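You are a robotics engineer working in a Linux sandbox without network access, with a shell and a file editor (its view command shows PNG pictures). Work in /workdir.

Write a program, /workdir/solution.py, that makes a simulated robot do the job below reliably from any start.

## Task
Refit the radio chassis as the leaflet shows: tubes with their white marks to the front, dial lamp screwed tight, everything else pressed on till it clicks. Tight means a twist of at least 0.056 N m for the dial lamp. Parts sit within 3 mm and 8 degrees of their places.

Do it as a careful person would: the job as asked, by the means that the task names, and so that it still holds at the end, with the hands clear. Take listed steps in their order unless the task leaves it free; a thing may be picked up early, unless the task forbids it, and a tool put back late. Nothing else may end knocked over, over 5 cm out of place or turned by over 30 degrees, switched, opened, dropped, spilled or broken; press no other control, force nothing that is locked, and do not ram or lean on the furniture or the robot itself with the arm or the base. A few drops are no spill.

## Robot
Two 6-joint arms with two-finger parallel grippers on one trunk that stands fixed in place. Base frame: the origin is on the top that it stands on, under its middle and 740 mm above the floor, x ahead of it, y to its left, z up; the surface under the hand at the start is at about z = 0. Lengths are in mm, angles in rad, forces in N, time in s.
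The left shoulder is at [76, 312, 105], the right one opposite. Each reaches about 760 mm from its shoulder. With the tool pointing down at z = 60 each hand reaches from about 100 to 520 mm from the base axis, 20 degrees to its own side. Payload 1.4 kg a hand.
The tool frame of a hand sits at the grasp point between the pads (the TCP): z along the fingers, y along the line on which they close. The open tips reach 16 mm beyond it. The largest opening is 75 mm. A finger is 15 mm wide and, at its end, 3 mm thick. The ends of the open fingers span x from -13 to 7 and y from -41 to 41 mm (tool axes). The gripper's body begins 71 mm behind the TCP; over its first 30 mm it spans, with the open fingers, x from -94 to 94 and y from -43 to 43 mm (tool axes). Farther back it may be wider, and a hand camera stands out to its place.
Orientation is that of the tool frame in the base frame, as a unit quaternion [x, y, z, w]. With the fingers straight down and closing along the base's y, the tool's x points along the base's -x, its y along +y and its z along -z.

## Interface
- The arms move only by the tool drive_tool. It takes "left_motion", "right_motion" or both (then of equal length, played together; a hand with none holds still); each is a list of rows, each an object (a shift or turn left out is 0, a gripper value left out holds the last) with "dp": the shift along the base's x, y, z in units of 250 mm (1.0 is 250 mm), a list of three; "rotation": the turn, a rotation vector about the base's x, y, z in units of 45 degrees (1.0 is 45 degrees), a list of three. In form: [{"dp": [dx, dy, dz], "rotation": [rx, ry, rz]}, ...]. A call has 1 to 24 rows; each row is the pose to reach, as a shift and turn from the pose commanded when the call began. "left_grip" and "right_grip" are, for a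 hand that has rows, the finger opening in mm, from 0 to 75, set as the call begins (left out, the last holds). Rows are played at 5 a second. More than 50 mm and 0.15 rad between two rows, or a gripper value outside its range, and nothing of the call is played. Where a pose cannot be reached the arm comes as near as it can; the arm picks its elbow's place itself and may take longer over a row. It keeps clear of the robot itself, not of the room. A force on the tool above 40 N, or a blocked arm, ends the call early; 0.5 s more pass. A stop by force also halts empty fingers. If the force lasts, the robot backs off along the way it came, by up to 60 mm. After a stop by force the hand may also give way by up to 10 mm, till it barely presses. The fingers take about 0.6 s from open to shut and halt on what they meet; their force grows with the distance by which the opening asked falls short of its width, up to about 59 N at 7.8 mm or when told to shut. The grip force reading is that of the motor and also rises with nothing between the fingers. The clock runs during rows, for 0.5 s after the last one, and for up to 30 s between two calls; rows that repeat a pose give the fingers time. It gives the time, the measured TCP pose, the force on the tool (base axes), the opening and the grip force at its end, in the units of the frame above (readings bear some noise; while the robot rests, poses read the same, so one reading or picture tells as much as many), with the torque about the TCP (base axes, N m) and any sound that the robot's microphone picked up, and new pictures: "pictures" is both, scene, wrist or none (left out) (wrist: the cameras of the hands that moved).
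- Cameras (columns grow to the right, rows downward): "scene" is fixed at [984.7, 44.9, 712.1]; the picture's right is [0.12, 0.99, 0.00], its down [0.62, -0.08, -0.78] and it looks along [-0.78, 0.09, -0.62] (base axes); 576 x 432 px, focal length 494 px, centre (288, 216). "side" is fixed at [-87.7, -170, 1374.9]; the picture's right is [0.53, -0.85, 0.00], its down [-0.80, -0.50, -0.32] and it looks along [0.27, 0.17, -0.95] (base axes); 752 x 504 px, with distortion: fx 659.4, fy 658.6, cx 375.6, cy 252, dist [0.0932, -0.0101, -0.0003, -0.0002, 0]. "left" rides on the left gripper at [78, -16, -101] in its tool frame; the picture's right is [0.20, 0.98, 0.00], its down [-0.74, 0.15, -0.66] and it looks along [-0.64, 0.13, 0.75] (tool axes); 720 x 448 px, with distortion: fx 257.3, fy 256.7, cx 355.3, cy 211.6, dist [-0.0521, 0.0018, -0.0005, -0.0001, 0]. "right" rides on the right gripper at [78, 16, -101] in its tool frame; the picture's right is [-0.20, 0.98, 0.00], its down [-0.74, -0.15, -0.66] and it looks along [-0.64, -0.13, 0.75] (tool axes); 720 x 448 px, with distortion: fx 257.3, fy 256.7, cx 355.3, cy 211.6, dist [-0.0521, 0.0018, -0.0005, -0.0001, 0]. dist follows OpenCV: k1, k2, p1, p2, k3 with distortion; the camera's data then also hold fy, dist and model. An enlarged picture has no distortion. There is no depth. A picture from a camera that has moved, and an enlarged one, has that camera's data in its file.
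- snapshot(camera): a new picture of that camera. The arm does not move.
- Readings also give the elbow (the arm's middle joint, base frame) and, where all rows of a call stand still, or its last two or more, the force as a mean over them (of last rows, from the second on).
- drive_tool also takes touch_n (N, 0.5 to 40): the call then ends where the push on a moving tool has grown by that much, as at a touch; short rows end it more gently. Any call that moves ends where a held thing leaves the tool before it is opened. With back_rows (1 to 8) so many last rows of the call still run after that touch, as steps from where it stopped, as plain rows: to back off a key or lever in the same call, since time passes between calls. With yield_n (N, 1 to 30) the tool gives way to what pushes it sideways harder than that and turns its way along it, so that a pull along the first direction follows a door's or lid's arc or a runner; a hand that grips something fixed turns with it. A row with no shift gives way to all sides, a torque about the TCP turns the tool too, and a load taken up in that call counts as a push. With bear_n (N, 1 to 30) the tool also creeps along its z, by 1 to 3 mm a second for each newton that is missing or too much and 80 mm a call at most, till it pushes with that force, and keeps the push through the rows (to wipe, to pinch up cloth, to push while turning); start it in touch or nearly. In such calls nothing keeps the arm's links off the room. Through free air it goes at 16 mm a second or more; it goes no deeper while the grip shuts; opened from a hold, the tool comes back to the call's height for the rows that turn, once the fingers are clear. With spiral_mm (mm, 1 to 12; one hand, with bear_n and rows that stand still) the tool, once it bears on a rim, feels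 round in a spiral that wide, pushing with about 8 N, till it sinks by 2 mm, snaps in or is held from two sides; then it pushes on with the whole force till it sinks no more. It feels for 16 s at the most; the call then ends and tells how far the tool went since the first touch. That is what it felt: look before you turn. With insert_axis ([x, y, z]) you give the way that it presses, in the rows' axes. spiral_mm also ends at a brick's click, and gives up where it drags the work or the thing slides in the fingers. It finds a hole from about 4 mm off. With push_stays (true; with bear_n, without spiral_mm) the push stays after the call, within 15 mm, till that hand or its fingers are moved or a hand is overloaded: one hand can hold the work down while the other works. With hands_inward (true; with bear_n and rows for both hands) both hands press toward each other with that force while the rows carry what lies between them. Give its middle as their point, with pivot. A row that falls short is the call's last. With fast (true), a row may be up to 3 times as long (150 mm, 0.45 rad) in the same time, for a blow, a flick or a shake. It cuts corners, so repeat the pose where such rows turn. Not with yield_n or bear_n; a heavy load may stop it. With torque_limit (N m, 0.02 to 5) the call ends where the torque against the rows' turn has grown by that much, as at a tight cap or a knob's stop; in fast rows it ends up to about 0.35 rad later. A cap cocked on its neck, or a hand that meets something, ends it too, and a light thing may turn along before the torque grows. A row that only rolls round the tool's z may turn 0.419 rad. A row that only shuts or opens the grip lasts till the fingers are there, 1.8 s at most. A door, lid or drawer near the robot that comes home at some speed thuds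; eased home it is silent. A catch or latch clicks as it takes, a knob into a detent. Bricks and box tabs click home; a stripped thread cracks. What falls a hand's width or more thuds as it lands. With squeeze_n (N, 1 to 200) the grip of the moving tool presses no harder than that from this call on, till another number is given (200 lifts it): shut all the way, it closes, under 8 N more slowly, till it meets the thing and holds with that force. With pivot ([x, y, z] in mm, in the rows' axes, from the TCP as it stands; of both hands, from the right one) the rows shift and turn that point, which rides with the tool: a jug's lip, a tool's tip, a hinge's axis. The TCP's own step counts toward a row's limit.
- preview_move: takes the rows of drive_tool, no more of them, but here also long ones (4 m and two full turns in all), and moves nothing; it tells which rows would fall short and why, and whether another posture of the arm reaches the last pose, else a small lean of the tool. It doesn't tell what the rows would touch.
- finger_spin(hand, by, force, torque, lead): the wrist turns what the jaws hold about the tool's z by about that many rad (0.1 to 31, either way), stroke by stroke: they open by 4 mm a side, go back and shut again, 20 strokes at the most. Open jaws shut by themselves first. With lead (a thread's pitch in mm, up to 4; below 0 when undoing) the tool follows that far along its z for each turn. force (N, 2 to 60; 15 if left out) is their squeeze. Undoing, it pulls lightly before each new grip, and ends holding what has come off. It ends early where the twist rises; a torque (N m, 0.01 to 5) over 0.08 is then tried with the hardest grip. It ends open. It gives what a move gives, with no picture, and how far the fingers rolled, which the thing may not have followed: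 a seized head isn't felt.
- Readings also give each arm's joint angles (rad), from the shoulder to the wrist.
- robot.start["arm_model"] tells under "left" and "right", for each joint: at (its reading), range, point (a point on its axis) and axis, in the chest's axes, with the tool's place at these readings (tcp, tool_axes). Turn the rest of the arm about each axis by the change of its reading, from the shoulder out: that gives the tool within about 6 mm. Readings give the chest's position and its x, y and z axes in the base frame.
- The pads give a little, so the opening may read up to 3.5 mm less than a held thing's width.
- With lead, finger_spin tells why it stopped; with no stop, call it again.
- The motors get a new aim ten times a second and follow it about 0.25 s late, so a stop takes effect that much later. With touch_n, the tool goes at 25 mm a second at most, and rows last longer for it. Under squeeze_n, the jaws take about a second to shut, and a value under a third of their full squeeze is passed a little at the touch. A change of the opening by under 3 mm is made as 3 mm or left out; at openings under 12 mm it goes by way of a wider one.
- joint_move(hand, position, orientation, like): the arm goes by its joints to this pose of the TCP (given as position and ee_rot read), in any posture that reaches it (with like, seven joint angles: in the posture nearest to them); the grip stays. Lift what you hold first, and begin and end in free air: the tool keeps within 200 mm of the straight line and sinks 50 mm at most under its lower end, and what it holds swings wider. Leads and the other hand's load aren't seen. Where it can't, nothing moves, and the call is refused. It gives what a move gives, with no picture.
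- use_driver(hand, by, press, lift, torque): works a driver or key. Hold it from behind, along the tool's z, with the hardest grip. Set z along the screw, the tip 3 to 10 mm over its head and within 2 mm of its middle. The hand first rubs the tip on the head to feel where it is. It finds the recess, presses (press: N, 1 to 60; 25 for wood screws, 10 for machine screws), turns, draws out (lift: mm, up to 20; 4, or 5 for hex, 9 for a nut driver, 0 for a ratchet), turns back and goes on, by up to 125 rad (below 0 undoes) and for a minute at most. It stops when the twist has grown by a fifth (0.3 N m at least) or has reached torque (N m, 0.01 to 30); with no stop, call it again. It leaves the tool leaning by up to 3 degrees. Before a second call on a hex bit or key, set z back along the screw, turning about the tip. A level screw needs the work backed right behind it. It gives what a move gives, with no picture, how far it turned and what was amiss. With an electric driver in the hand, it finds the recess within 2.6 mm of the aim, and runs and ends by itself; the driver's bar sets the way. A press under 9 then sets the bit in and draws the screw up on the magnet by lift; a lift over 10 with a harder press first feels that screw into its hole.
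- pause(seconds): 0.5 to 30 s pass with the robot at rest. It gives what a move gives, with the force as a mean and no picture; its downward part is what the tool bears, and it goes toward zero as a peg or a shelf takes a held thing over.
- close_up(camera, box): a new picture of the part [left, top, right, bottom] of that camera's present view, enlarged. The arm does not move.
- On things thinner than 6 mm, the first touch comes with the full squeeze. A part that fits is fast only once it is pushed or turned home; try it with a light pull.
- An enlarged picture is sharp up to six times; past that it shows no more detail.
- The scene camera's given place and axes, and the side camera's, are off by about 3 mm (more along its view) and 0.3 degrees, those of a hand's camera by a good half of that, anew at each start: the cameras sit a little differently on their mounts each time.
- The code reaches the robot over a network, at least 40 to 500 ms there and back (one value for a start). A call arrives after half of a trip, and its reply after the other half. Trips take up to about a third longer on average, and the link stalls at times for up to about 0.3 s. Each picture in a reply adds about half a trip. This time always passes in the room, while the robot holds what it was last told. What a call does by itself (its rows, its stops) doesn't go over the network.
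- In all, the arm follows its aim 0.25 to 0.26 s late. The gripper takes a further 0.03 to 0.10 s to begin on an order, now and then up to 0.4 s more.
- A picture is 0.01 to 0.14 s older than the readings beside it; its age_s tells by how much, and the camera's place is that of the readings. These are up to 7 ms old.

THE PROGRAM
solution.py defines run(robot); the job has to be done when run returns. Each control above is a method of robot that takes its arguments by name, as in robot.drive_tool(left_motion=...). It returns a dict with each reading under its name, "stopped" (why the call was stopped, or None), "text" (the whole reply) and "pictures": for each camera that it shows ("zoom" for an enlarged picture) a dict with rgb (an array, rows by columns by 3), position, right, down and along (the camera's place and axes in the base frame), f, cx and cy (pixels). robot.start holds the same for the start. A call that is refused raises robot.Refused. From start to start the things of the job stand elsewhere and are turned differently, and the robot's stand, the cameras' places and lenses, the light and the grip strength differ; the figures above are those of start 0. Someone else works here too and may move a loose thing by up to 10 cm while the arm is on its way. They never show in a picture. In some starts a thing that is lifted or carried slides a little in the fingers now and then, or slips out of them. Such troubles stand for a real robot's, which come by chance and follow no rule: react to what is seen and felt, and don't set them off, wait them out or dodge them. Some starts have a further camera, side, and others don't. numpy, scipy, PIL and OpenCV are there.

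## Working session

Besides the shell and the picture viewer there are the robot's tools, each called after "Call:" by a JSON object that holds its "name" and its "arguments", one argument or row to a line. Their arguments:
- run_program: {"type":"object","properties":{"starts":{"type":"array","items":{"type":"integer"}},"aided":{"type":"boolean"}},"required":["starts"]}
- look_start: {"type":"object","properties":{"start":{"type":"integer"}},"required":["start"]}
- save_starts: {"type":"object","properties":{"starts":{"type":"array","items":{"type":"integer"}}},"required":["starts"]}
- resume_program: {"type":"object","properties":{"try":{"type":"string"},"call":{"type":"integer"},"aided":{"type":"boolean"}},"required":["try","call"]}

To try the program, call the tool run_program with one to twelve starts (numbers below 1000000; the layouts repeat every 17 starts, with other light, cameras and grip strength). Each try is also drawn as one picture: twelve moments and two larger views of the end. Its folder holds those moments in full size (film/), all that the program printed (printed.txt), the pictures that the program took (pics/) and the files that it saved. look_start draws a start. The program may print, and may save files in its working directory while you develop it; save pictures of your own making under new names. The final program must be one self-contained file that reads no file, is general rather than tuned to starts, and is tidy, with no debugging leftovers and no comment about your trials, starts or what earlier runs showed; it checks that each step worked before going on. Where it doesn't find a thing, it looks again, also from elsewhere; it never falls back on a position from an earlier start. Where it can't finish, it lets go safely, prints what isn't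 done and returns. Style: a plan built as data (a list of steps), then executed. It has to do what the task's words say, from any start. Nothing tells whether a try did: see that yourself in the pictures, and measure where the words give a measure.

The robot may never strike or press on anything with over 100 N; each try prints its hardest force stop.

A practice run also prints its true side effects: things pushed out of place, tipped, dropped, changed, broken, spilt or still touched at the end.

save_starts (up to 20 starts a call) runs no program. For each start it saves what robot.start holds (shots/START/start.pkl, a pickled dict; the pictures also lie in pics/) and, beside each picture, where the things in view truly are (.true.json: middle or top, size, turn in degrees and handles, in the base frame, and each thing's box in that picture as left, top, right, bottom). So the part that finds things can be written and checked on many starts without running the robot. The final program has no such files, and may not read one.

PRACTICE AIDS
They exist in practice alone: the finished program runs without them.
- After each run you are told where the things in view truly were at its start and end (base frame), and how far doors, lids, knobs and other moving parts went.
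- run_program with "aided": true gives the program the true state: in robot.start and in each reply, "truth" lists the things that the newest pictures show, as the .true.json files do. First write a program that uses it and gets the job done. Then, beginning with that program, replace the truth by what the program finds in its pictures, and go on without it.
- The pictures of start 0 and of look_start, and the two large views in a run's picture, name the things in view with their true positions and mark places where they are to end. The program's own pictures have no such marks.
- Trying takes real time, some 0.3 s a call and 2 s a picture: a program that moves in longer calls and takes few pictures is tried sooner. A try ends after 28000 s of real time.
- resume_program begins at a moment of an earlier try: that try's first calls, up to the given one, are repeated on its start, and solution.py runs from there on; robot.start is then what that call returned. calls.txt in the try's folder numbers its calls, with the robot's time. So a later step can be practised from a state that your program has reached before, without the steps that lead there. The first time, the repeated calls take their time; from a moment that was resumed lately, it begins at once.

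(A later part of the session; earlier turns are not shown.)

```bash
cd /workdir && sleep 45; cat a.txt; cat src/00_head.py src/10_geometry.py src/20_shapes.py src/25_things.py
```

```text
9 ok  co7 la*14 la6 bl0 bl0 sm0 sm0 la0 co0 co7 co0 sh5 sh0 sh10 sh5 sh0 kn1 kn2 kn*20 kn1 t43 
14 ok  co5 co6 la*15 la5 bl0 bl0 sm0 sm0 la0 co0 co0 sh5 sh0 sh10 sh5 sh0 kn1 kn1 kn1 t33 
"""Refit the radio chassis: dial lamp, five tubes, two coil covers, two shields, three knobs.

Lengths are in mm, angles in rad, forces in N.  Poses are 4 x 4 matrices in the base frame.
"""
from collections import namedtuple
from contextlib import suppress
from copy import copy
from functools import lru_cache
from itertools import product

import cv2
import numpy as np
from scipy import ndimage
from scipy.sparse.csgraph import dijkstra
from scipy.spatial.transform import Rotation

DEG = np.pi / 180
# ---------------------------------------------------------------- geometry


def norm(v):
    return np.sqrt(np.einsum("...i,...i->...", v, v))


def unit(v):
    return v / np.maximum(norm(v), 1e-9)[..., None]


def stack(*columns):
    return np.stack(np.broadcast_arrays(*columns), -1).astype(float)


def shift(x=0, y=0, z=0):
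    p = stack(x, y, z)
    pose = np.zeros(p.shape[:-1] + (4, 4)) + np.eye(4)
    pose[..., :3, 3] = p
    return pose


def turn(axis, angle):
    i, j = {"x": (1, 2), "y": (2, 0), "z": (0, 1)}[axis]
    pose = np.zeros(np.shape(angle) + (4, 4)) + np.eye(4)
    pose[..., i, i] = pose[..., j, j] = np.cos(angle)
    pose[..., j, i] = np.sin(angle)
    pose[..., i, j] = -np.sin(angle)
    return pose


def frame(origin, axes):
    pose = shift(*np.moveaxis(np.asarray(origin, float), -1, 0))
    pose[..., :3, :3] = axes
    return pose


def origin(pose):
    return pose[..., :3, 3]


def inverse(pose):
    back = np.swapaxes(pose[..., :3, :3], -1, -2)
    return frame(-(back @ pose[..., :3, 3:])[..., 0], back)


def rotate(pose, vectors):
    return vectors @ np.swapaxes(pose[..., :3, :3], -1, -2)


def apply(pose, points):
    return rotate(pose, points) + (origin(pose)[..., None, :] if pose.ndim > 2 else origin(pose))


def motion(step, about):
    """The pose change given by a shift and a rotation vector about a point."""
    step = np.asarray(step, float)
    axes = Rotation.from_rotvec(step[..., 3:].reshape(-1, 3)).as_matrix()
    axes = axes.reshape(step.shape[:-1] + (3, 3))
    return frame(step[..., :3] + about - axes @ about, axes)


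def difference(a, b):
    """The shift and the rotation vector that carry pose a to pose b."""
    change = b[..., :3, :3] @ np.swapaxes(a[..., :3, :3], -1, -2)
    turned = Rotation.from_matrix(change.reshape(-1, 3, 3)).as_rotvec()
    return np.concatenate([origin(b) - origin(a), turned.reshape(change.shape[:-1])], -1)


def blend(a, b, share):
    return motion(np.multiply.outer(share, difference(a, b)), origin(a)) @ a


def grid(*axes):
    return [values.ravel() for values in np.meshgrid(*axes, indexing="ij")]


def spread(low, high, step):
    """Evenly spaced values, the middles of equal pieces about one step long."""
    count = max(1, int(round(abs(high - low) / step)))
    return low + (np.arange(count) + 0.5) * (high - low) / count


def wrap(angle):
    return (angle + np.pi) % (2 * np.pi) - np.pi


def heading(pose):
    return np.arctan2(pose[..., 1, 0], pose[..., 0, 0])


def lean(pose):
    return np.arccos(np.clip(pose[..., 2, 2], -1, 1))
# ---------------------------------------------------------------- shapes of things

FAR = 60.0  # distances are exact up to here
UP, DOWN, OUT = 90 * DEG, -90 * DEG, 0.0  # the ways that a face next to a ring may look
BEHIND = (180 * DEG, 180 * DEG)  # for a rounded ring, which shows only as the far side of the outline


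class Shape:
    """The solid volume of a rigid thing and the edges that a camera sees of it."""

    def __init__(self):
        self.solids = []
        self.creases = np.zeros((0, 4, 3))  # point, tangent and the normals of both faces
        self.walls = np.zeros((0, 5))  # axis x, axis y, radius, height, slope
        self.low, self.high = np.full(3, np.inf), np.full(3, -np.inf)

    def _solid(self, low, high, distance):
        self.solids.append((np.array(low), np.array(high), distance))
        self.low, self.high = np.minimum(self.low, low), np.maximum(self.high, high)
        self.corners = stack(*grid(*zip(self.low, self.high)))

    def _crease(self, *vectors):
        self.creases = np.vstack([self.creases, np.stack(np.broadcast_arrays(*vectors), 1)])

    def line(self, a, b, faces=((0, 0, 1), (0, 0, 1)), step=5):
        a, b = np.array(a, float), np.array(b, float)
        length = norm(b - a)
        if length > 8:
            along = unit(b - a)
            self._crease(a + np.outer(spread(2, length - 2, step), along), along, *faces)
        return self

    def rectangle(self, low, high, z, foot=False, step=5):
        corners = [(low[0], low[1], z), (high[0], low[1], z), (high[0], high[1], z), (low[0], high[1], z)]
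        for i, side in enumerate([(0, -1, 0), (1, 0, 0), (0, 1, 0), (-1, 0, 0)]):
            self.line(corners[i], corners[(i + 1) % 4], (side, side if foot else (0, 0, 1)), step)
        return self

    def block(self, low, high, top=True, foot=False, step=5, slope=0):
        """A box whose front may slope back."""
        middle, half = np.add(low, high) / 2, np.subtract(high, low) / 2

        def distance(points):
            beyond = np.abs(points - middle) - half
            if slope:
                front = (points[:, 2] * slope + low[0] - points[:, 0]) / np.hypot(1, slope)
                beyond[:, 0] = np.maximum(beyond[:, 0], front)
            return norm(np.maximum(beyond, 0)) + np.minimum(beyond.max(-1), 0)

        self._solid(low, high, distance)
        if top:
            self.rectangle(low, high, high[2], False, step)
        if foot:
            self.rectangle(low, high, low[2], True, step)
        return self

    def lathe(self, profile, rings=(), walls=(), at=(0, 0), step=3):
        """A body of revolution from (radius, height) corners, with its rings and its outline."""
        radii, heights = np.array(profile, float).T
        widest, bottom, top, cell = radii.max(), heights[0], heights[-1], 0.25
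        r, z = np.arange(0, widest + FAR, cell), np.arange(bottom - FAR, top + FAR, cell)
        inside = r[:, None] <= np.interp(z, heights, radii, -1, -1)
        table = np.float32(ndimage.distance_transform_edt(~inside) - ndimage.distance_transform_edt(inside)) * cell

        def distance(points):
            i = np.hypot(points[:, 0] - at[0], points[:, 1] - at[1]) / cell + 0.5
            j = (points[:, 2] - z[0]) / cell + 0.5
            return table[i.astype(int).clip(0, len(r) - 1), j.astype(int).clip(0, len(z) - 1)]

        self._solid((at[0] - widest, at[1] - widest, bottom), (at[0] + widest, at[1] + widest, top), distance)
        for radius, height, *faces in rings:
            a = spread(0, 2 * np.pi, min(step / radius, 0.6))
            c, s = np.cos(a), np.sin(a)
            self._crease(stack(at[0] + radius * c, at[1] + radius * s, height), stack(-s, c, 0),
                         *[stack(c * np.cos(face), s * np.cos(face), np.sin(face)) for face in faces])
        for (r0, z0), (r1, z1) in zip(profile, profile[1:]):
            if z1 > z0 and any(low <= z0 and z1 <= high for low, high in walls):
                t = spread(0, 1, step / np.hypot(r1 - r0, z1 - z0))
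                wall = stack(*at, r0 + t * (r1 - r0), z0 + t * (z1 - z0), (r1 - r0) / (z1 - z0))
                self.walls = np.vstack([self.walls, wall])
        self.profile, self.belly = (radii, heights), np.average(z, weights=inside.sum(0) ** 3.0)
        return self

    def skin(self, step):
        """Points on the side of a body of revolution."""
        radii, heights = self.profile
        z, a = grid(np.linspace(0, heights[-1], 2 + int(heights[-1] / step)), spread(0, 2 * np.pi, step / radii.max()))
        r = np.interp(z, heights, radii)
        return stack(r * np.cos(a), r * np.sin(a), z)

    def distance(self, points, reach):
        result = np.full(len(points), float(reach))
        lowest, highest = points.min(0), points.max(0)
        for low, high, distance in self.solids:
            if (lowest < high + reach).all() and (highest > low - reach).all():
                near = within(points, low - reach, high + reach)
                result[near] = np.minimum(result[near], distance(points[near]))
        return result

    def edges(self, eye, thin=1):
        """Edge points, their tangents and whether they face the eye (or each of many eyes)."""
        eye = eye[..., None, :]
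        point, tangent, face_a, face_b = np.moveaxis(self.creases[::thin], 1, 0)
        sight = unit(eye - point)
        facing = [np.maximum((sight * face_a).sum(-1), (sight * face_b).sum(-1)) > 0.05]
        points, tangents = [point + 0 * sight], [tangent + 0 * sight]
        x, y, radius, z, slope = self.walls[::thin].T
        dx, dy = eye[..., 0] - x, eye[..., 1] - y
        grazing = (radius + slope * (eye[..., 2] - z)) / np.maximum(np.hypot(dx, dy), 1e-6)
        for sign in (1, -1):
            a = np.arctan2(dy, dx) + sign * np.arccos(grazing.clip(-1, 1))
            points.append(stack(x + radius * np.cos(a), y + radius * np.sin(a), z))
            tangents.append(stack(slope * np.cos(a), slope * np.sin(a), 1))
            facing.append(np.abs(grazing) < 0.97)
        return np.concatenate(points, -2), np.concatenate(tangents, -2), np.concatenate(facing, -1)


class Body:
    """A shape at a pose."""

    def __init__(self, shape, pose):
        self.shape, self.pose = shape, pose


def within(points, low, high):
    """The indices of the points inside a box."""
    index = np.flatnonzero(points[:, 2] < high[2])
    for axis in (1, 0, 2):
        column = points[index, axis]
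        index = index[(column > low[axis]) & (column < high[axis])]
    return index


def distance_to(bodies, points, reach=FAR):
    """How far the points are from the table and the nearest body, up to reach; negative inside."""
    flat = points.reshape(-1, 3)
    result = np.minimum(flat[:, 2], reach)
    for body in bodies:
        corners = apply(body.pose, body.shape.corners)
        near = within(flat, corners.min(0) - reach, corners.max(0) + reach)
        if len(near):
            result[near] = np.minimum(result[near], body.shape.distance(apply(inverse(body.pose), flat[near]), reach))
    return result.reshape(points.shape[:-1])
# ---------------------------------------------------------------- the radio and its parts
# The frames of the board and the chassis: x to the back, y to the left, z up from the table.

LEAFLET_SLOPE = 0.45
FELT, PLATE, RACK = 9.0, 49.0, 22.0  # heights of the board, the chassis and the tube racks
SOCKETS = {"black": [(-24, 140), (58, -98)], "small": [(-8, -125), (58, 12)], "large": [(58, 72)]}
LAMP_HOLDER = (-12, 85)
COILS = [(58, -44), (58, -152)]
SHAFTS = [(-70, 65), (-70, -5), (-70, -75)]
PLACES = {"lamp": [LAMP_HOLDER], **SOCKETS, "cover": COILS, "shield": SOCKETS["small"], "knob": SHAFTS}
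RACK_HOLES = {"lamp": [(-75, 280)], "black": [(0, 305), (0, 370)],
              "small": [(75, 240), (75, 305)], "large": [(75, 370)]}
BOARD_LABEL = stack(*grid((-122, -103), (-55, 55)), FELT)


def chassis_shape():
    shape = Shape().block((-95, -180, FELT), (95, 180, PLATE - 0.3), top=False)
    shape.rectangle((-93.2, -178.3), (93.2, 178.3), PLATE, step=8)
    for kind, places in SOCKETS.items():
        foot = [] if kind == "small" else [(16.3, PLATE, OUT, OUT)]
        for at in places:
            shape.lathe([(16.3, PLATE), (16.3, 54), (16.3, 60)],
                        [(16.3, 60, OUT, UP), (4.4, 60.5, UP, UP)] + foot, [(54, 60)], at)
    shape.lathe([(7.2, PLATE), (7.2, 53), (7.2, 67)],
                [(4.7, 67, UP, UP), (11.2, PLATE, OUT, UP)], [(53, 67)], LAMP_HOLDER)
    for at in COILS:
        shape.lathe([(15.6, PLATE), (15.6, 55.8), (5.5, 55.8), (5.5, 68), (10.4, 68), (10.4, 74), (5.5, 74),
                     (5.5, 83), (10.4, 83), (10.4, 89), (5.5, 89), (5.5, 99)],
                    [(15.6, PLATE, OUT, OUT), (15.6, 55.8, OUT, UP), (10.4, 89, OUT, UP), (5.5, 99, OUT, UP)],
                    at=at)
    for at in SHAFTS:
        shape.lathe([(5.7, PLATE), (5.7, 53), (5.7, 65), (2.9, 65), (2.9, 74)],
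                    [(5.7, 65, OUT, UP), (2.9, 74, OUT, UP)], [(53, 74)], at)
    shape.block((-26.2, -55.4, PLATE), (14.4, 45.3, 79.1), step=4)  # dial
    shape.block((29, 115.2, PLATE), (87.5, 173.8, 94), top=False, foot=True)  # transformer
    return shape.block((35, 121, 93), (82, 168, 105), top=False)


def board_shape():
    shape = Shape().block((-130, -420, 0), (130, 420, FELT), top=False)
    shape.rectangle((-130, -420), (130, 420), 8, step=10)
    for x in (-124, 124):  # the felt's long edges
        shape.line((x, -416, 8.6), (x, 416, 8.6), step=10)
    shape.block((-95, 260, 8.6), (-55, 300, 24.7), foot=True)
    shape.block((-25, 275, 8.6), (25, 400, RACK), foot=True)
    return shape.block((50, 210, 8.6), (100, 400, RACK), foot=True)


def leaflet_shape():
    """The leaflet on its stand, from the middle of its lower front edge."""
    shape = Shape().block((0, -210, 0), (193, 210, 265), top=False, slope=LEAFLET_SLOPE)
    top, face = 265 * LEAFLET_SLOPE, unit(np.array([-1, 0, LEAFLET_SLOPE]))
    shape.line((0, -210, 0), (0, 210, 0), (face, face), 12).line((top, -210, 265), (top, 210, 265), step=12)
    for y in (-210, 210):
        shape.line((0, y, 0), (top, y, 265), (face, -face), 12)
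    return shape


@lru_cache(None)
def robot_shape(side):
    """What an arm has to keep clear of: the mast, both feet and the other arm at rest."""
    shape = Shape().lathe([(52, 0), (52, 45), (25, 50), (25, 900)])
    for y in (300, -300):
        shape.lathe([(45, 0), (45, 60), (52, 70), (52, 150)], at=(60, y))
        shape.block((20, y - 100, 0), (100, y + 100, 35), top=False)
    shape.lathe([(45, 150), (45, 300), (70, 330), (70, 900)], at=(60, -300 * side))
    return shape.lathe([(55, 200), (55, 900)], at=(10, -225 * side))


PINS = [(4, 0), (9.5, 2), (9.5, 11.5)]
GLASS_BASE = PINS + [(15.7, 11.5), (16.1, 33), (14.5, 33)]
GLASS_RINGS = [(15.9, 11.5, OUT, DOWN), (16.1, 32.5, OUT, UP)]

# A part's z axis runs from the end that goes onto the chassis to its top.
PART_SHAPES = {
    "lamp": Shape().lathe(
        [(2, 0), (4.7, 2), (4.7, 12), (6.4, 12), (7.9, 17), (8.5, 23), (8.3, 29), (6.9, 34), (4.5, 38.5), (2, 41)],
        [(6.4, 12, OUT, DOWN)], [(2, 41)], step=2),
    "black": Shape().lathe(
        PINS + [(15.9, 11.5), (16, 19.3), (14.4, 23.3), (12.5, 25.6), (12.5, 61), (10.6, 64.3)],
        [(15.8, 11.5, OUT, DOWN), (16.1, 19.3, OUT, UP), (10.6, 64.3, 30 * DEG, UP)], [(11, 20), (25, 65)]),
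    "small": Shape().lathe(
        GLASS_BASE + [(14.5, 70), (13.5, 75.6), (11, 79.8), (6.5, 82.3), (0.5, 83)], GLASS_RINGS, [(11, 83)]),
    "large": Shape().lathe(
        GLASS_BASE + [(15.2, 38), (22, 62), (23, 70), (22.2, 77), (16, 89), (14.6, 93), (14.5, 101), (12.8, 105.5),
                      (8, 109), (0.5, 110)], GLASS_RINGS, [(11, 110)]),
    "cover": Shape().lathe(
        [(18.1, 0), (18.1, 2.5), (17.5, 4), (17.5, 57), (14.8, 61.2), (2.5, 62)],
        [(18, 0.2, OUT, DOWN), (16.7, 0, DOWN, DOWN), (17.3, 57.8, *BEHIND), (14.8, 61.2, 30 * DEG, UP)], [(0, 61.2)]),
    "shield": Shape().lathe(
        [(19.7, 0), (19.7, 81.5), (17.3, 87.3), (10.7, 89)],
        [(19.6, 0.2, OUT, DOWN), (17.3, 87.3, 15 * DEG, UP), (10.7, 89, UP, UP)], [(0, 88)]),
    "knob": Shape().lathe(
        [(15.4, 0), (15.6, 3), (13.4, 5), (13.1, 16.6), (11.1, 19.7), (0.5, 20.5)],
        [(15.3, 0.2, OUT, DOWN), (15.6, 3, OUT, 45 * DEG), (13.4, 5, OUT, OUT), (11.1, 19.7, 30 * DEG, UP)],
        [(0, 19.7)], step=2.5),
}

# holds: the height on the part's axis that is gripped, how far beyond the TCP it lies, the width there.
# barrels: the width and the range of heights of each straight piece by which it can be lifted at all.
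# gates: the heights at which its lower end meets something to go over or into; seat: where that end rests.
# push: the force that makes it click home; showing: the least score in a picture at a new and at a known place.
# shades: two rings (radius, height) and how the second one's tone differs from the first's; they tell its ends apart.
# mark: the (radius, height) of points on its white mark, which is on its -x side.
Kind = namedtuple("Kind", "name count colour holds barrels gates seat push showing shades mark", defaults=((), ()))
GLASS_MARK = [(16.5, z) for z in (14, 16, 25, 27, 29, 31)]
OPAQUE, CLEAR = (0.76, 0.68), (0.62, 0.43)
LIGHTER, LESS_YELLOW = (0, 0, 1), (0, -0.5, 0)
KINDS = {
    "cover": Kind("coil cover", 2, "copper", [(42, 4, 35), (50, 6, 35)], [(35, 9, 53)], (99, 56), 49, 24, OPAQUE,
                  shades=[((11, -0.7), (18.3, 9), LIGHTER)]),
    "shield": Kind("tube shield", 2, "silver", [(58, 3, 39.5), (72, 5, 39.5)], [(39.5, 8, 78)], (132, 82, 60), 49, 24,
                   OPAQUE, shades=[((20, 64), (20, 54), LIGHTER), ((20, 72), (20, 81), LIGHTER)]),
    "large": Kind("large glass tube", 1, "brown", [(70, 0, 46), (97, 8, 29)], [(46, 66, 74), (32, 15, 28)], (60.5,),
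                  49, 20, CLEAR, mark=GLASS_MARK),
    "small": Kind("small glass tube", 2, "brown", [(54, 0, 29), (62, 2, 29)], [(29, 38, 70), (32, 15, 32)], (60.5,),
                  49, 20, CLEAR, mark=GLASS_MARK),
    "black": Kind("black tube", 2, "black", [(48, 0, 25), (54, 4, 25)], [(25, 28, 59)], (60.5,), 49, 20, OPAQUE,
                  mark=[(16.4, 15), (16.4, 17), (12.8, 28), (12.8, 30), (12.8, 32), (12.8, 34)]),
    "knob": Kind("knob", 3, "cream", [(11, 6, 26), (11, 10, 26)], [(26.5, 8, 15)], (74,), 65, 12, OPAQUE),
    "lamp": Kind("dial lamp", 1, "white", [(25, 6, 17), (25, 11, 17)], [(17, 21, 29), (9.5, 3, 8)], (67,), 55.2, 2,
                 (0.66, 0.5), shades=[((5.2, 7), (8.9, 24), LESS_YELLOW), ((5.2, 7), (5.2, 46), LESS_YELLOW)]),
}

# The mean and the spread of each colour's redness, yellowness and lightness.
COLOURS = {
    "table": ((-0.06, 0.26, 4.7), (0.035, 0.05, 0.3)),
    "felt": ((0.26, 0.10, 4.65), (0.035, 0.04, 0.3)),
    "wood": ((0.27, 0.24, 5.15), (0.07, 0.07, 0.2)),
    "copper": ((0.66, -0.01, 4.4), (0.11, 0.10, 0.45)),
    "silver": ((0.09, 0.05, 4.95), (0.06, 0.055, 0.42)),
    "cream": ((0.06, 0.15, 5.35), (0.08, 0.075, 0.25)),
    "white": ((0.05, 0.07, 5.3), (0.07, 0.07, 0.22)),
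    "brown": ((0.45, 0.0, 3.9), (0.10, 0.15, 0.4)),
    "black": ((0.12, 0.03, 3.9), (0.09, 0.08, 0.35)),
}
```

```bash
cd /workdir && cat src/30_vision.py src/40_arm.py
```

```text
# ---------------------------------------------------------------- pictures

Fit = namedtuple("Fit", "move information quality count")
SIGHT_STEPS = np.geomspace(1.2, 260, 36)[:, None]


def camera_pose(picture):
    u, _, v = np.linalg.svd(stack(picture["right"], picture["down"], picture["along"]))
    return frame(picture["position"], u @ v)


def sample(image, uv):
    return cv2.remap(image, uv[..., 0].astype(np.float32), uv[..., 1].astype(np.float32), cv2.INTER_LINEAR)


class View:
    """A picture, the pose of its camera, and the part of it that the robot hides."""

    def __init__(self, picture, pose):
        self.pose, self.rgb = pose, picture["rgb"]
        self.focal = np.array([picture["f"], picture.get("fy", picture["f"])], float)
        self.centre = np.array([picture["cx"], picture["cy"]]) - 0.5
        self.lens = np.array(picture.get("dist", np.zeros(5)), float)
        self.blind = np.zeros(self.rgb.shape[:2], np.uint8)
        self.cast = np.zeros(3)  # what the camera adds to every tone
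        self.posture = None  # the arm that took it, its joint angles and their strain

    def moved(self, pose):
        view = copy(self)
        view.pose = pose
        return view

    @lru_cache(3)
    def gradient(self):
        tone = cv2.GaussianBlur(np.sqrt(self.rgb.astype(np.float32) / 255 + 0.03), (0, 0), 0.8)
        return [cv2.Sobel(tone, cv2.CV_32F, *way) / 8 for way in ((1, 0), (0, 1))]

    def tones(self, points):
        """The redness, yellowness and lightness of the picture at these points."""
        uv = self.project(points.reshape(-1, 3))
        rgb = [ndimage.map_coordinates(self.rgb[..., i], uv.T[::-1], float, 1) for i in range(3)]
        red, green, blue = np.log(np.array(rgb) + 8)
        return stack(red - green, 2 * green - red - blue, (red + green + blue) / 3).reshape(points.shape) - self.cast

    def pixels(self, local):
        x, y = np.moveaxis((local[..., :2] / np.maximum(local[..., 2:], 1e-3)).clip(-2.1, 2.1), -1, 0)
        k1, k2, p1, p2, k3 = self.lens
        r = x * x + y * y
        scale = 1 + r * (k1 + r * (k2 + r * k3))
        return np.stack([x * scale + 2 * p1 * x * y + p2 * (r + 2 * x * x),
                         y * scale + 2 * p2 * x * y + p1 * (r + 2 * y * y)], -1) * self.focal + self.centre

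    def project(self, points):
        return self.pixels(apply(inverse(self.pose), points))

    def shows(self, points, uv=None):
        """Which points fall on the picture, clear of the robot."""
        uv = self.project(points) if uv is None else uv
        size = np.array(self.blind.shape[::-1])
        i = uv.astype(int).clip(0, size - 1)
        ahead = (points - origin(self.pose)) @ self.pose[:3, 2] > 15
        return ahead & ((uv > 3) & (uv < size - 4)).all(-1) & (self.blind[i[..., 1], i[..., 0]] == 0)

    def sees(self, points, bodies):
        """Which points are shown and hidden by none of the bodies."""
        seen = self.shows(points)
        sight = origin(self.pose) - points[seen]
        steps = np.minimum(SIGHT_STEPS, norm(sight)[:, None, None])
        seen[seen] = distance_to(bodies, points[seen, None] + unit(sight)[:, None] * steps, 1).min(1) > -0.45
        return seen

    def hide(self, hulls, margin=5):
        """Leave the convex hulls of these point sets out of every measurement."""
        mask = np.zeros_like(self.blind)
        for points in hulls:
            local = apply(inverse(self.pose), points)
            local = local[local[:, 2] > 2]
            if len(local) > 2:
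                hull = cv2.convexHull((local[:, :2] / local[:, 2:]).astype(np.float32))[:, 0]
                outline = np.linspace(hull, np.roll(hull, -1, 0), 12, axis=1).reshape(-1, 2)
                cv2.fillPoly(mask, [self.pixels(stack(*outline.T, 1)).astype(np.int32)], 1)
        self.blind = self.blind | cv2.dilate(mask, np.ones((2 * margin + 1,) * 2, np.uint8))
        return self

    def normals(self, points, tangents):
        uv = self.project(points)
        along = unit(self.project(points + 0.2 * tangents) - uv)
        return uv, along[..., ::-1] * (-1, 1)

    @lru_cache(4)
    def edge_maps(self, blur):
        """For eight directions, how much more edge there is at each pixel than around it."""
        (gx, gy), maps = self.gradient(), []
        for a in np.arange(8) * np.pi / 8:
            c, s = np.float32(np.cos(a)), np.float32(np.sin(a))
            edge = np.maximum(norm(gx * c + gy * s) - norm(gy * c - gx * s), 0) ** 2
            edge = cv2.dilate(edge / (edge + 0.03 ** 2), np.ones((3, 3)))
            maps.append(cv2.GaussianBlur(edge, (0, 0), blur) - cv2.GaussianBlur(edge, (0, 0), 6 + 2 * blur))
        return np.array(maps, np.float16)

    def edge_peaks(self, uv, normal, reach):
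        """Places and strengths of the edges met along each normal."""
        along = np.arange(-reach, reach + 0.25, 0.5)
        gx, gy = (sample(g, uv[:, None] + normal[:, None] * along[:, None]) for g in self.gradient())
        c, s = normal[:, 0, None, None], normal[:, 1, None, None]
        edge = np.maximum(norm(gx * c + gy * s) - norm(gy * c - gx * s), 0)
        before, here, after = edge[:, :-2], edge[:, 1:-1], edge[:, 2:]
        peak = (here >= before) & (here > after)
        place = along[1:-1] + peak * 0.25 * (before - after) / np.minimum(before + after - 2 * here, -1e-9)
        return place, peak * here ** 2 / (here ** 2 + 0.025 ** 2)


def edge_scores(view, shape, poses, blur=1.2, thin=1):
    """For each pose, the sum of the edge evidence on the shape's outline and the number of points shown."""
    maps, totals, counts = view.edge_maps(blur), [], []
    size = np.array(view.blind.shape[::-1])
    for batch in np.array_split(poses, 1 + len(poses) * (len(shape.creases) + len(shape.walls)) // (thin * 100000)):
        points, tangents, facing = shape.edges(origin(inverse(batch) @ view.pose), thin)
        points = apply(batch, points)
        uv, normal = view.normals(points, rotate(batch, tangents))
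        shown = facing & view.shows(points, uv)
        i = np.rint(uv).astype(int).clip(0, size - 1)
        way = np.rint(np.arctan2(normal[..., 1], normal[..., 0]) * 8 / np.pi).astype(int) % 8
        totals.append((maps[way, i[..., 1], i[..., 0]] * shown).sum(-1, dtype=float))
        counts.append(shown.sum(-1))
    return np.concatenate(totals), np.concatenate(counts)


def register(views, bodies, others, about, prior, widths=(4, 2.5, 1.5, 1, 0.8)):
    """The small joint motion of the bodies that lays their edges on those of the views.

    The prior is the information matrix of that motion about the given point.
    """
    def edges(view, move):
        found = []
        for body in bodies:
            pose = move @ body.pose
            points, tangents, facing = body.shape.edges(origin(inverse(pose) @ view.pose))
            found.append((apply(pose, points), rotate(pose, tangents), facing))
        return [np.concatenate(column) for column in zip(*found)]

    move, total, visible = np.eye(4), np.zeros(6), []
    for view in views:
        points, _, facing = edges(view, move)
        facing[facing] = view.sees(points[facing], [*bodies, *others])
        visible.append(facing)
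    for width in widths:
        rows = []
        for view, seen in zip(views, visible):
            points, tangents, facing = edges(view, move)
            keep = seen & facing & view.shows(points)
            if keep.any():
                points = points[keep]
                uv, normal = view.normals(points, tangents[keep])
                slope = stack(*[((view.project(points + 0.01 * e) - uv) * normal).sum(1) * 100 for e in np.eye(3)])
                rows.append((np.c_[slope, np.cross(points - about, slope)],
                             *view.edge_peaks(uv, normal, 3 * width + 1)))
        if not rows:
            return Fit(np.eye(4), np.zeros((6, 6)), 0.0, 0)
        jacobian, place, strength = (np.vstack(column) for column in zip(*rows))
        step = np.zeros(6)
        for _ in range(6):
            belief = strength * np.exp(-0.5 * ((place - (jacobian @ step)[:, None]) / width) ** 2)
            support = belief.sum(1)
            aim = (belief * place).sum(1) / (support + 1e-9)
            weight = support / (support + 0.15)
            weighted = jacobian.T * weight / (2 * width) ** 2
            information = weighted @ jacobian
            step = np.linalg.solve(information + prior, weighted @ aim - prior @ total)
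        move, total = motion(step, about) @ move, total + step
    return Fit(move, information, weight.mean(), len(weight))


def certainty(*deviations, axes=None):
    """The information matrix for these standard deviations, along the axes of a pose if one is given."""
    information = np.diag(1 / np.square(np.array(deviations, float)))
    if axes is None:
        return information
    turned = np.kron(np.eye(2), axes[:3, :3])
    return turned @ information @ turned.T
# ---------------------------------------------------------------- arm geometry

SIDES = {"left": 1, "right": -1}
FEET = {side: shift(60, 300 * sign, 105) for side, sign in SIDES.items()}
HAND_DOWN = np.diag([-1.0, 1, -1, 1])
FLANGE_TO_TCP = shift(44, 0, 166.25)
JOINT_LOW = np.array([-2.58, -1.536, -1.536, -3.107, -1.536, -2.059])
JOINT_HIGH = np.array([2.58, 2.059, 1.483, -0.035, 1.536, 2.059])
STRETCHED = -46 * DEG  # beyond this elbow angle the arm follows badly
INWARD = 94 * DEG  # beyond this swing the wrist meets the mast
STIFFNESS = np.array([80, 80, 80, 10, 10, 10.0])  # N m / rad
LINK_MASSES = np.array([1.2, 0.9, 0.45, 0.4, 0.6])  # kg, from the upper arm to the hand
FOREARM = np.array([(120, 0, 40), (185, 0, 50)])  # middles of balls that cover the forearm, and the wrist's motors
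WRIST = np.array([(0, 0, 0), (0, 0, -37), (0, 0, -74), (35, 0, -72), (68, 0, -70)])
JOINT_LEVERS = np.array([500, 450, 400, 300, 230, 110])  # about how far the hand goes for each rad of a joint
JOINT_AXES = [(2, 1), (1, 1), (1, 1), (1, 1), (0, -1), (2, -1)]  # column of each link frame, and sign


def link_frames(q):
    """The frames of the six links and of the tool, from the foot of the arm at shoulder height."""
    q = np.moveaxis(q, -1, 0)
    steps = [turn("z", q[0]), shift(x=20) @ turn("y", q[1]), shift(z=264) @ turn("y", q[2]),
             shift(245, 0, 60) @ turn("y", q[3]), shift(z=-74) @ turn("x", -q[4]), turn("z", -q[5]),
             HAND_DOWN @ FLANGE_TO_TCP]
    for i in range(1, 7):
        steps[i] = steps[i - 1] @ steps[i]
    return steps


def joint_axes(frames):
    return np.stack([sign * f[..., :3, column] for f, (column, sign) in zip(frames, JOINT_AXES)], -2)


def jacobian(q, point):
    """How a point that rides with the tool moves with each joint; the point is in the tool's frame."""
    frames = link_frames(q)
    at = origin(frames[6] @ shift(*np.moveaxis(point, -1, 0)))
    return np.cross(joint_axes(frames), at[..., None, :] - np.stack([origin(f) for f in frames[:6]], -2))


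def solve_joints(tool):
    """The elbow-up joint angles for a tool pose; the elbow is straight where the arm is too short."""
    wrist = tool @ inverse(FLANGE_TO_TCP) @ HAND_DOWN
    x, y, z = np.moveaxis(origin(wrist), -1, 0)
    swing = np.arctan2(y, x)
    wrist = turn("z", -swing) @ wrist
    tilt, pitch = np.arcsin(wrist[..., 1, 2].clip(-1, 1)), np.arctan2(wrist[..., 0, 2], wrist[..., 2, 2])
    roll = -heading(turn("x", tilt) @ turn("y", -pitch) @ wrist)
    out, up, forearm = np.hypot(x, y) - 20 + 74 * np.sin(pitch), z + 74 * np.cos(pitch), np.hypot(245, 60)
    cosine = (out ** 2 + up ** 2 - 264 ** 2 - forearm ** 2) / (2 * 264 * forearm)
    bend = np.arccos(cosine.clip(-1, 1))
    shoulder = np.arctan2(out, up) - np.arctan2(forearm * np.sin(bend), 264 + forearm * np.cos(bend))
    elbow = bend - np.arctan2(245, 60)
    return stack(swing, shoulder, elbow, pitch - shoulder - elbow, tilt, roll)


def joint_room(q):
    return np.minimum(q - JOINT_LOW, JOINT_HIGH - q).min(-1)


def gravity_torques(q):
    frames = link_frames(q)
    joints, axes = np.stack([origin(f) for f in frames[:6]], -2), joint_axes(frames)
    middles = np.stack([joints[..., 1:3, :].mean(-2), joints[..., 2:4, :].mean(-2), joints[..., 3:5, :].mean(-2),
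                        joints[..., 4, :], joints[..., 4, :] + 70 * frames[6][..., :3, 2]], -2)
    borne = np.triu(np.ones((6, 5)), -1) * LINK_MASSES * 9.81e-3
    moment = borne @ middles - borne.sum(1)[:, None] * joints
    return moment[..., 0] * axes[..., 1] - moment[..., 1] * axes[..., 0]


class ArmModel:
    """Where the tool and its camera truly are for given motor readings, learnt from pictures.

    The terms: joint offsets, bending under load, backlash, the arm's foot, the camera's mount.
    """

    USUAL = np.r_[np.zeros(6), 0.0005, 0.0007, 0.0007, 0.005, 0.009, 0.006,
                  0.0025, 0.0015, 0.0015, 0.001, 0.001, 0.0013, np.zeros(12)]
    SPREAD = np.r_[np.full(6, 0.03), 0.0003, 0.0005, 0.0007, 0.002, 0.004, 0.004, np.full(6, 0.001),
                   10, 10, 6, np.full(3, 0.02), np.full(3, 1.7), np.full(3, 0.003)]

    def __init__(self, side, mount):
        self.side, self.foot, self.mount = side, FEET[side], mount
        self.forget()

    def forget(self):
        self.terms, self.covariance, self.fixes = self.USUAL.copy(), np.diag(self.SPREAD ** 2), []

    def base(self, terms):
        return self.foot @ motion(terms[..., 18:24], np.zeros(3))

    @staticmethod
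    def joint_errors(q, strain, terms):
        load = gravity_torques(q) + strain
        return terms[..., :6] + terms[..., 6:12] * load + terms[..., 12:18] * np.tanh(load / 0.1)

    def tool(self, q, strain=0, terms=None):
        terms = self.terms if terms is None else terms
        return self.base(terms) @ link_frames(q + self.joint_errors(q, strain, terms))[6]

    def camera_mount(self, terms=None):
        return self.mount @ motion((self.terms if terms is None else terms)[..., 24:], np.zeros(3))

    def joints(self, tool, strain=0):
        """The readings at which the tool truly has this pose, and their room to the joint limits."""
        true = solve_joints(inverse(self.base(self.terms)) @ tool)
        q = true - self.joint_errors(true, strain, self.terms)
        swing = q[..., 0] * SIDES[self.side]
        return q, np.min([joint_room(q), joint_room(true), q[..., 2] - STRETCHED, INWARD + swing], 0)

    def linearised(self, q, strain):
        """The camera poses at these readings and how they change with each term."""
        terms = (self.terms + np.vstack([0 * self.SPREAD, 0.01 * np.diag(self.SPREAD)]))[:, None]
        cameras = self.tool(q, strain, terms) @ self.camera_mount(terms)
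        return cameras[0], np.moveaxis(difference(cameras[0], cameras[1:]), 0, -1) * 100 / self.SPREAD

    def noise(self, camera):
        """The covariance of what the model cannot explain of a camera pose."""
        lever = np.eye(6)
        lever[:3, 3:] = np.cross(np.eye(3), origin(camera) - origin(camera @ inverse(self.mount))).T
        return lever @ np.diag([0.5 ** 2] * 3 + [0.002 ** 2] * 3) @ lever.T

    def uncertainty(self, q, strain):
        cameras, slopes = self.linearised(q[None], strain[None])
        return slopes[0] @ self.covariance @ slopes[0].T + self.noise(cameras[0])

    def learn(self, q, strain, camera, information):
        weight = np.linalg.inv(np.linalg.inv(information + certainty(*[50] * 3, *[0.3] * 3)) + self.noise(camera))
        self.fixes.append((q, strain, camera, weight))
        q, strain, seen, weight = (np.array(column) for column in zip(*self.fixes))
        for round_ in range(3):
            cameras, slopes = self.linearised(q, strain)
            miss = difference(cameras, seen)
            trust = 1 / (1 + np.einsum("ni,nij,nj->n", miss, weight, miss) / 25)
            trust[-1] = trust[-1] if round_ else 1.0
            weighted = np.swapaxes(slopes, 1, 2) @ (weight * trust[:, None, None])
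            self.covariance = np.linalg.inv((weighted @ slopes).sum(0) + certainty(*self.SPREAD))
            self.terms = self.terms + self.covariance @ (
                (weighted @ miss[..., None]).sum(0)[:, 0] + (self.USUAL - self.terms) / self.SPREAD ** 2)


# ---------------------------------------------------------------- hand geometry (tool frame)

# Cuts through a finger: z, least x, inner and outer y beyond the half opening.
FINGER = np.array([(16, -5, 0, 3), (-7, -25, 0, 7.5), (-27, -43, 1, 14), (-47, -70, 2, 26), (-63, -97, 2, 28)])
FINGER_EDGE = 7.0


def box_points(low, high, step):
    points = stack(*grid(*[np.linspace(a, b, 2 + int((b - a) / step)) for a, b in zip(low, high)]))
    return points[(np.isclose(points, low) | np.isclose(points, high)).any(-1)]


@lru_cache(16)
def finger_points(opening):
    points = []
    for z in (16, 12, 7, 1, -7, -17, -27, -37, -47, -55, -63):
        back, inner, outer = (np.interp(-z, -FINGER[:, 0], column) for column in FINGER.T[1:])
        x, y, sign = grid(np.linspace(back, FINGER_EDGE, 2 + int((FINGER_EDGE - back) / (9 - z / 4))),
                          (inner, outer), (-1, 1))
        points.append(stack(x, sign * (opening / 2 + y), z))
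    return np.vstack(points)


def palm_points(side):
    y = -16 * SIDES[side]
    return np.vstack([box_points((-97, -43, -87), (5, 43, -64), 16),
                      box_points((-73, -28, -190), (-17, 28, -95), 30),
                      box_points((-17, y - 8, -126), (66, y + 8, -108), 20),
                      box_points((64, y - 19, -125), (102, y + 19, -87), 20)])


@lru_cache(None)
def guarded_points(side):
    """The hand as the robot keeps it clear of its own body: wide open, and solid between the fingers."""
    fingers = [(x, share * (37.5 + outer), z) for z, back, _, outer in FINGER
               for x in (back, FINGER_EDGE) for share in (-1, -0.5, 0, 0.5, 1)]
    return np.vstack([fingers, palm_points(side)])


def self_clearance(side, q):
    """The safe share of the way that is left before the robot stops the hand short of its body or upper arm."""
    frames, points = link_frames(q), guarded_points(side)
    hand = apply(FEET[side] @ frames[6], points)
    body = robot_shape(SIDES[side]).distance(hand.reshape(-1, 3), 40).reshape(hand.shape[:-1])
    x, y, z = np.moveaxis(apply(inverse(frames[1]) @ frames[6], points), -1, 0)
    return 0.6 * np.minimum(body - 10, norm(stack(x, y, np.minimum(z, 0))) - 27).min(-1)


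def hand_hulls(opening):
    """Convex pieces that cover what the hand's own camera sees of the hand."""
    fingers = [np.array([(x, sign * (opening / 2 + y), z + 1) for z, back, inner, outer in FINGER
                         for x in (back, FINGER_EDGE + 1) for y in (inner, outer)]) for sign in (1, -1)]
    half = max(45, opening / 2 + 28)
    return fingers + [stack(*grid((-97, 7), (-half, half), (-62, -88))),
                      stack(*grid((-75, -12), (-32, 32), (-80, -170)))]
```

```bash
cd /workdir && cat src/50_motion.py src/60_world.py src/63_locate.py
```

```text
# ---------------------------------------------------------------- moving an arm

FAST, BRISK, SLOW = 1.0, 0.4, 0.12  # shares of the longest row
ROW_SHIFT, ROW_TURN = 40.0, 0.115
MOST_LAG = 118.0  # an arm that is held back farther from its aim counts as blocked

# By how much each joint must aim ahead, backwards and forwards, to move against its friction.
LEAD = np.array([(-0.38, -1.1, -1.17, -0.75, -0.62, -0.5), (0.38, 0.92, 0.68, 0.78, 0.62, 0.5)]) * DEG


class Setback(Exception):
    """A move did not go as planned; the step starts again from what is seen."""


class Link:
    """The robot, its latest readings and what it has heard."""

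    def __init__(self, robot):
        self.robot, self.readings, self.sounds = robot, robot.start, ""

    @property
    def clicked(self):
        """Whether something has snapped in and not come out again."""
        return self.sounds.rfind("snap") > self.sounds.rfind("pop")

    def call(self, control, **arguments):
        try:
            reply = getattr(self.robot, control)(**arguments)
        except self.robot.Refused as refusal:
            raise Setback(f"{control} was refused: {refusal}") from refusal
        self.readings = {**self.readings, **reply}
        self.sounds += str(reply.get("heard", ""))
        return reply


def deflection(q, point, force):
    """How far beyond q the soft joints must aim to press with this force at a point of the tool's frame."""
    return jacobian(q, point) @ np.asarray(force, float) / (1000 * STIFFNESS)


def lag(q, aim):
    return norm(origin(link_frames(aim)[6]) - origin(link_frames(q)[6]))


def leading(q, way):
    """The aim at which the joints come to q when they move this way."""
    return q + LEAD.mean(0) + way * (LEAD[1] - LEAD[0]) / 2


def backed_off(tool, distance):
    """The tool moved as steeply upward as it can without sweeping its fingers sideways."""
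    across = tool[..., :3, 1]
    return frame(origin(tool) + distance * unit((0, 0, 1) - across * across[..., 2:]), tool[..., :3, :3])


class Arm:
    def __init__(self, link, side):
        self.link, self.side = link, side
        self.aim, self.rest = self.q, np.array([0.95 * SIDES[side], -0.45, 0.1, -0.25, 0, 0])
        camera = camera_pose(link.readings["pictures"][side])
        self.model = ArmModel(side, inverse(FEET[side] @ link_frames(self.q)[6]) @ camera)
        self.trim = np.eye(4)  # what the last picture showed to be left of the model's error
        self.palm = palm_points(side)
        self.robot = Body(robot_shape(SIDES[side]), np.eye(4))
        self.load, self.grasp = None, None  # the held part, and the tool's pose in its frame
        self.first_grasp = None  # that pose as it was when the part was taken or last slid

    def read(self, name):
        return np.array(self.link.readings[f"{self.side}_{name}"], float)

    @property
    def q(self):
        q = self.read("joint angles")[[0, 1, 3, 4, 5, 6]] - np.array([0, 0, 1, 1, 1, 0]) * np.pi / 2
        return q * (-1, 1, 1, 1, -1, -1) if self.side == "left" else q

    @property
    def opening(self):
        return float(self.read("grip_width"))

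    @property
    def empty(self):
        return self.opening < 3.5

    @property
    def parked(self):
        return np.abs(self.q - self.rest).max() < 0.1

    @property
    def strain(self):
        return STIFFNESS * (self.q - self.aim)

    @property
    def tool(self):
        return self.trim @ self.model.tool(self.q, self.strain)

    @property
    def tip(self):
        """The lower end of the held part, in the tool's frame."""
        return origin(inverse(self.grasp))

    def solve(self, tool):
        return self.model.joints(inverse(self.trim) @ tool)

    def joints(self, tool):
        return self.model.joints(inverse(self.trim) @ tool, self.strain)[0]

    def clearance(self, q, bodies, opening, grasp=None, enough=17):
        """How far the hand, the forearm and the load stay from the bodies, beyond what each needs."""
        tools, links = self.trim @ self.model.tool(q), link_frames(q)
        pieces = [(apply(tools, finger_points(opening)), 0), (apply(tools, self.palm), 5)]
        if grasp is not None:
            pieces.append((apply(tools @ inverse(grasp), self.load.shape.skin(12)), 0))
        spine = np.concatenate([apply(links[2], FOREARM), apply(links[3], WRIST)], -2)
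        pieces.append((apply(self.model.base(self.model.terms), spine), 42))
        gaps = [distance_to([*bodies, self.robot], points, need + enough).min(-1) - need for points, need in pieces]
        return np.min([*gaps, self_clearance(self.side, q)], 0)

    def commanded(self, q):
        return self.model.foot @ link_frames(q)[6]

    def play(self, aims, grip=None, **options):
        """Send joint aims as rows of the tool's pose."""
        aims = np.clip(aims, JOINT_LOW + 0.012, JOINT_HIGH - 0.012)
        while len(aims):
            batch, aims = np.split(self.split(np.vstack([self.aim, aims])), [24])
            steps = difference(self.commanded(self.aim), self.commanded(batch))
            arguments = {f"{self.side}_motion": [
                {"dp": (step[:3] / 250).tolist(), "rotation": (step[3:] / (45 * DEG)).tolist()} for step in steps]}
            if grip is not None:
                arguments[f"{self.side}_grip"] = float(grip)
            reply = self.link.call("drive_tool", **arguments, **options)
            self.aim = batch[-1]
            if self.load:
                self.load.pose = self.tool @ inverse(self.grasp)
            if reply["stopped"] or "out of reach" in reply["text"]:
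                self.aim = leading(self.q, 0)
                self.resync()
                if reply["stopped"] or lag(self.q, batch[-1]) > 20:
                    raise Setback(reply["stopped"] or "a pose was out of reach")

    def split(self, aims):
        """The aims after the first, with more put in wherever a row would be too long."""
        tools = self.commanded(aims)
        steps = difference(tools[:-1], tools[1:])
        counts = np.ceil(np.maximum(norm(steps[:, :3]) / 47, norm(steps[:, 3:]) / 0.14) + 1e-6).astype(int)
        return np.vstack([np.linspace(a, b, n + 1)[1:] for a, b, n in zip(aims, aims[1:], counts)])

    def paced(self, path, pace):
        """Points of a dense joint path, one for each row, starting and ending gently."""
        tools = self.commanded(path)
        steps = difference(tools[:-1], tools[1:])
        cost = np.maximum(norm(steps[:, :3]) / ROW_SHIFT, norm(steps[:, 3:]) / ROW_TURN) / pace
        done = np.r_[0, np.cumsum(cost + 1e-9)]
        rows = np.arange(np.ceil(done[-1] + 0.5 + (pace > SLOW)))
        ramp = np.minimum(np.minimum((rows + 1) / 2, (len(rows) - rows) / 3), 1)
        marks = np.cumsum(ramp) / ramp.sum() * done[-1]
        return stack(*[np.interp(marks, done, column) for column in path.T])

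    def follow(self, legs, pace, **options):
        """Move along dense joint paths, aiming ahead of them by what friction takes."""
        rows = np.vstack([self.paced(leg, pace) for leg in legs])
        way = np.clip(np.diff(np.vstack([legs[0][:1], rows]), axis=0) / (0.03 * DEG), -1, 1)
        aims = leading(rows, way)
        self.play(np.vstack([aims, aims[-1]]), **options)

    def line(self, *tools, pace=BRISK):
        shares = np.linspace(0, 1, 20)
        self.follow([self.joints(blend(a, b, shares)) for a, b in zip((self.tool, *tools), tools)], pace)

    def rise(self, height):
        self.line(shift(z=height) @ self.tool if self.load else backed_off(self.tool, height))

    def resync(self):
        """Set the commanded pose to the aim outright; rows only shift it, so what they fell short by stays in it."""
        pose = self.commanded(self.aim)
        with suppress(Setback):
            self.link.call("joint_move", hand=self.side, position=origin(pose).tolist(),
                           orientation=Rotation.from_matrix(pose[:3, :3]).as_quat().tolist(),
                           like=self.read("joint angles").tolist())

    def grip(self, opening, rows=1, **options):
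        self.play(np.array([self.aim] * rows), grip=opening, **options)

    def align(self, point, target, tolerance, tries=6):
        """Bring a point of the tool's frame over the target with the joints that have the least friction."""
        for attempt in range(tries + 1):
            miss = (target - apply(self.tool, point))[:2]
            if norm(miss) < tolerance or attempt == tries:
                return norm(miss)
            levers = jacobian(self.q, point)[:, :2] * np.array([1, 0, 0, 1, 1, 0])[:, None]
            change = np.linalg.lstsq(levers.T, miss, rcond=None)[0]
            change *= np.abs(change) * norm(levers) > 0.2
            self.play(np.array([leading(self.q + change, np.sign(change))] * 2))

    def sink(self, point, height):
        """Lower a point of the tool's frame to this height with the shoulder alone."""
        way = np.array([0, 1, 0, 0, 0, 0])
        change = way * (height - apply(self.tool, point)[2]) / jacobian(self.q, point)[1, 2]
        self.ease(leading(self.q + change, way))

    def press(self, tool, force):
        """Aim for this pose and bear down on the held part's lower end with this force."""
        q = self.joints(tool)
        beyond = deflection(q, self.tip, (0, 0, -force))
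        self.ease(leading(q + beyond * min(1, MOST_LAG / lag(self.q, q + beyond)), 0))

    def relax(self):
        self.ease(leading(self.q, 0))

    def ease(self, aim):
        self.play(np.vstack([np.linspace(self.aim, aim, 4)[1:], aim, aim]))
# ---------------------------------------------------------------- what is known of the table


class Part(Body):
    def __init__(self, kind, pose):
        super().__init__(PART_SHAPES[kind], pose)
        self.kind, self.spec = kind, KINDS[kind]
        self.views = []  # recent pictures of it where it is now
        self.inspected, self.inspections = False, 0  # whether and how often it has just been seen from close by
        self.keyed = False  # its pose also tells where its mark is
        self.fitted = False

    @property
    def middle(self):
        return apply(self.pose, np.array([0, 0, self.shape.high[2] / 2]))

    def share_within(self, bodies, distance):
        """How much of its side lies within this distance of the bodies."""
        return np.mean(distance_to(bodies, apply(self.pose, self.shape.skin(6)), 2) < distance)


class World:
    def __init__(self):
        not_found_yet = shift(x=5000)
        self.board, self.chassis, self.leaflet = (
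            Body(shape(), not_found_yet) for shape in (board_shape, chassis_shape, leaflet_shape))
        self.robot = [Body(robot_shape(side), np.eye(4)) for side in SIDES.values()]
        self.radio, self.parts = [self.board, self.chassis], []
        self.failed_tools = []  # arms and poses of their tools that have not worked
        self.dropped = set()  # the kinds of which a part has slipped out of the fingers or off its place

    @property
    def fixtures(self):
        return [self.board, self.chassis, self.leaflet]

    def bodies(self, without=None):
        return self.fixtures + [part for part in self.parts if part is not without]

    def loose(self, kind=None):
        return [part for part in self.parts if not part.fitted and kind in (None, part.kind)]

    def missing(self, kind):
        return KINDS[kind].count - sum(part.kind == kind for part in self.parts)

    def seat(self, kind, place):
        return self.chassis.pose @ shift(*place, KINDS[kind].seat)

    def mistrust(self, arm, tools):
        """A cost for the poses of an arm's tool that are like ones that have not worked."""
        misses = [difference(tool, tools) for other, tool in self.failed_tools if other is arm]
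        return sum(3.0 * (norm(miss[:, :3]) < 30) * (norm(miss[:, 3:]) < 25 * DEG) for miss in misses)

    def may_roll_off(self, part):
        """Whether a part lies on its side with its middle at or beyond the edge of what bears it."""
        (x, y, z), a = part.middle, spread(0, 2 * np.pi, 0.8)
        lowest = self.floor(x + 8 * np.cos(a), y + 8 * np.sin(a)).min()
        return lean(part.pose) > 45 * DEG and z - part.shape.high[0] > lowest + 3

    def floor(self, x, y):
        """The height of the table or of the fixture on it."""
        points = stack(x, y, 110)
        for _ in range(12):
            points[..., 2] -= distance_to(self.fixtures, points)
        return points[..., 2]

    def freedom(self, part, slack):
        """How closely the place where a part rests ties its pose, as an information matrix."""
        if lean(part.pose) < 6 * DEG:
            x, y, z = apply(part.pose, part.shape.skin(8)).T
            floor = self.floor(x, y)
            if np.ptp(floor) < 1 or floor.min() > z.min() + 5:
                return certainty(slack, slack, 0.3, 0.004, 0.004, 0.001)
        return certainty(slack, slack, 0.5 * slack, *[0.04 * slack] * 3)

    def free_spots(self, part, radius, apart):
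        """Points of the table or the felt with a level and empty circle around them, the nearest first."""
        x, y = grid(np.arange(130, 500, 20), np.arange(-500, 600, 20))
        a = spread(0, 2 * np.pi, 0.8)
        around = self.floor(x[:, None] + radius * np.cos(a), y[:, None] + radius * np.sin(a))
        spots = stack(x, y, around.mean(1))
        free = distance_to(self.bodies(part), spots + (0, 0, radius + 5)) > radius + 4
        free &= (np.ptp(around, axis=1) < 1) & (spots[:, 2] < FELT + 1) & (np.hypot(x - 60, np.abs(y) - 300) > 170)
        chosen = np.zeros((0, 3))
        for spot in sorted(spots[free], key=lambda spot: norm(spot - (300, 0.7 * part.middle[1], 0))):
            if (norm(chosen - spot) > apart).all():
                chosen = np.vstack([chosen, spot])
        return chosen

    def upright_rests(self, part):
        if part.kind in RACK_HOLES:
            holes = [self.board.pose @ shift(*at, 12) for at in RACK_HOLES[part.kind]]
            others = [other for other in self.parts if other is not part]
            return [hole for hole in holes if distance_to(others, origin(hole) + (0, 0, 25)) > 15]
        return list(shift(*self.free_spots(part, 30, 50).T))

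    def lying_rests(self, part):
        radius, length = part.shape.high[[0, 2]]
        return [shift(*spot + (0, 0, radius)) @ turn("z", yaw) @ turn("y", 90 * DEG) @ shift(z=-length / 2)
                for spot in self.free_spots(part, min(length / 2 + 15, 52), 75)[:12]
                for yaw in spread(0, 2 * np.pi, 45 * DEG)]
# ---------------------------------------------------------------- finding the board, the chassis and the leaflet


def flattened(pose):
    return shift(*origin(pose)[:2]) @ turn("z", heading(pose))


def locate(views, shapes, guess, ranges, step):
    """The pose on the table, within these ranges of x, y and turn, at which the shapes' edges show best."""
    for blur, thin in ((3, 5), (1.5, 2)):
        x, y, yaw = grid(*[spread(-half, half, s) for half, s in zip(ranges, (step, step, step / 260))])
        poses = guess @ shift(x, y) @ turn("z", yaw)
        scores = sum(edge_scores(view, shape, poses, blur, thin)[0] for view in views for shape in shapes)
        guess = poses[scores.argmax()]
        ranges, step = (1.5 * step, 1.5 * step, 1.5 * step / 260), step / 3
    return guess


def settle(views, body, others, slack=5):
    """Fit a thing that stands on the table to the pictures."""
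    fit = register(views, [body], others, origin(body.pose), certainty(slack, slack, 1, 0.002, 0.002, slack / 200))
    body.pose = flattened(fit.move @ body.pose)
    return fit


def locate_radio(view, world):
    """Find the board and the chassis in a fixed camera's picture; tell how well they fit."""
    board, chassis = world.board, world.chassis
    board.pose = locate([view], [board.shape, chassis.shape], shift(350, 0), (170, 350, 0.3), 10)
    settle([view], board, [])
    chassis.pose = locate([view], [chassis.shape], board.pose, (100, 110, 0.25), 7)
    fit = register([view], [chassis], [], origin(view.pose), certainty(5, 5, 5, 0.006, 0.006, 0.006))
    view.pose = inverse(fit.move) @ view.pose
    return min(settle([view], chassis, []).quality, settle([view], board, [chassis]).quality)
```

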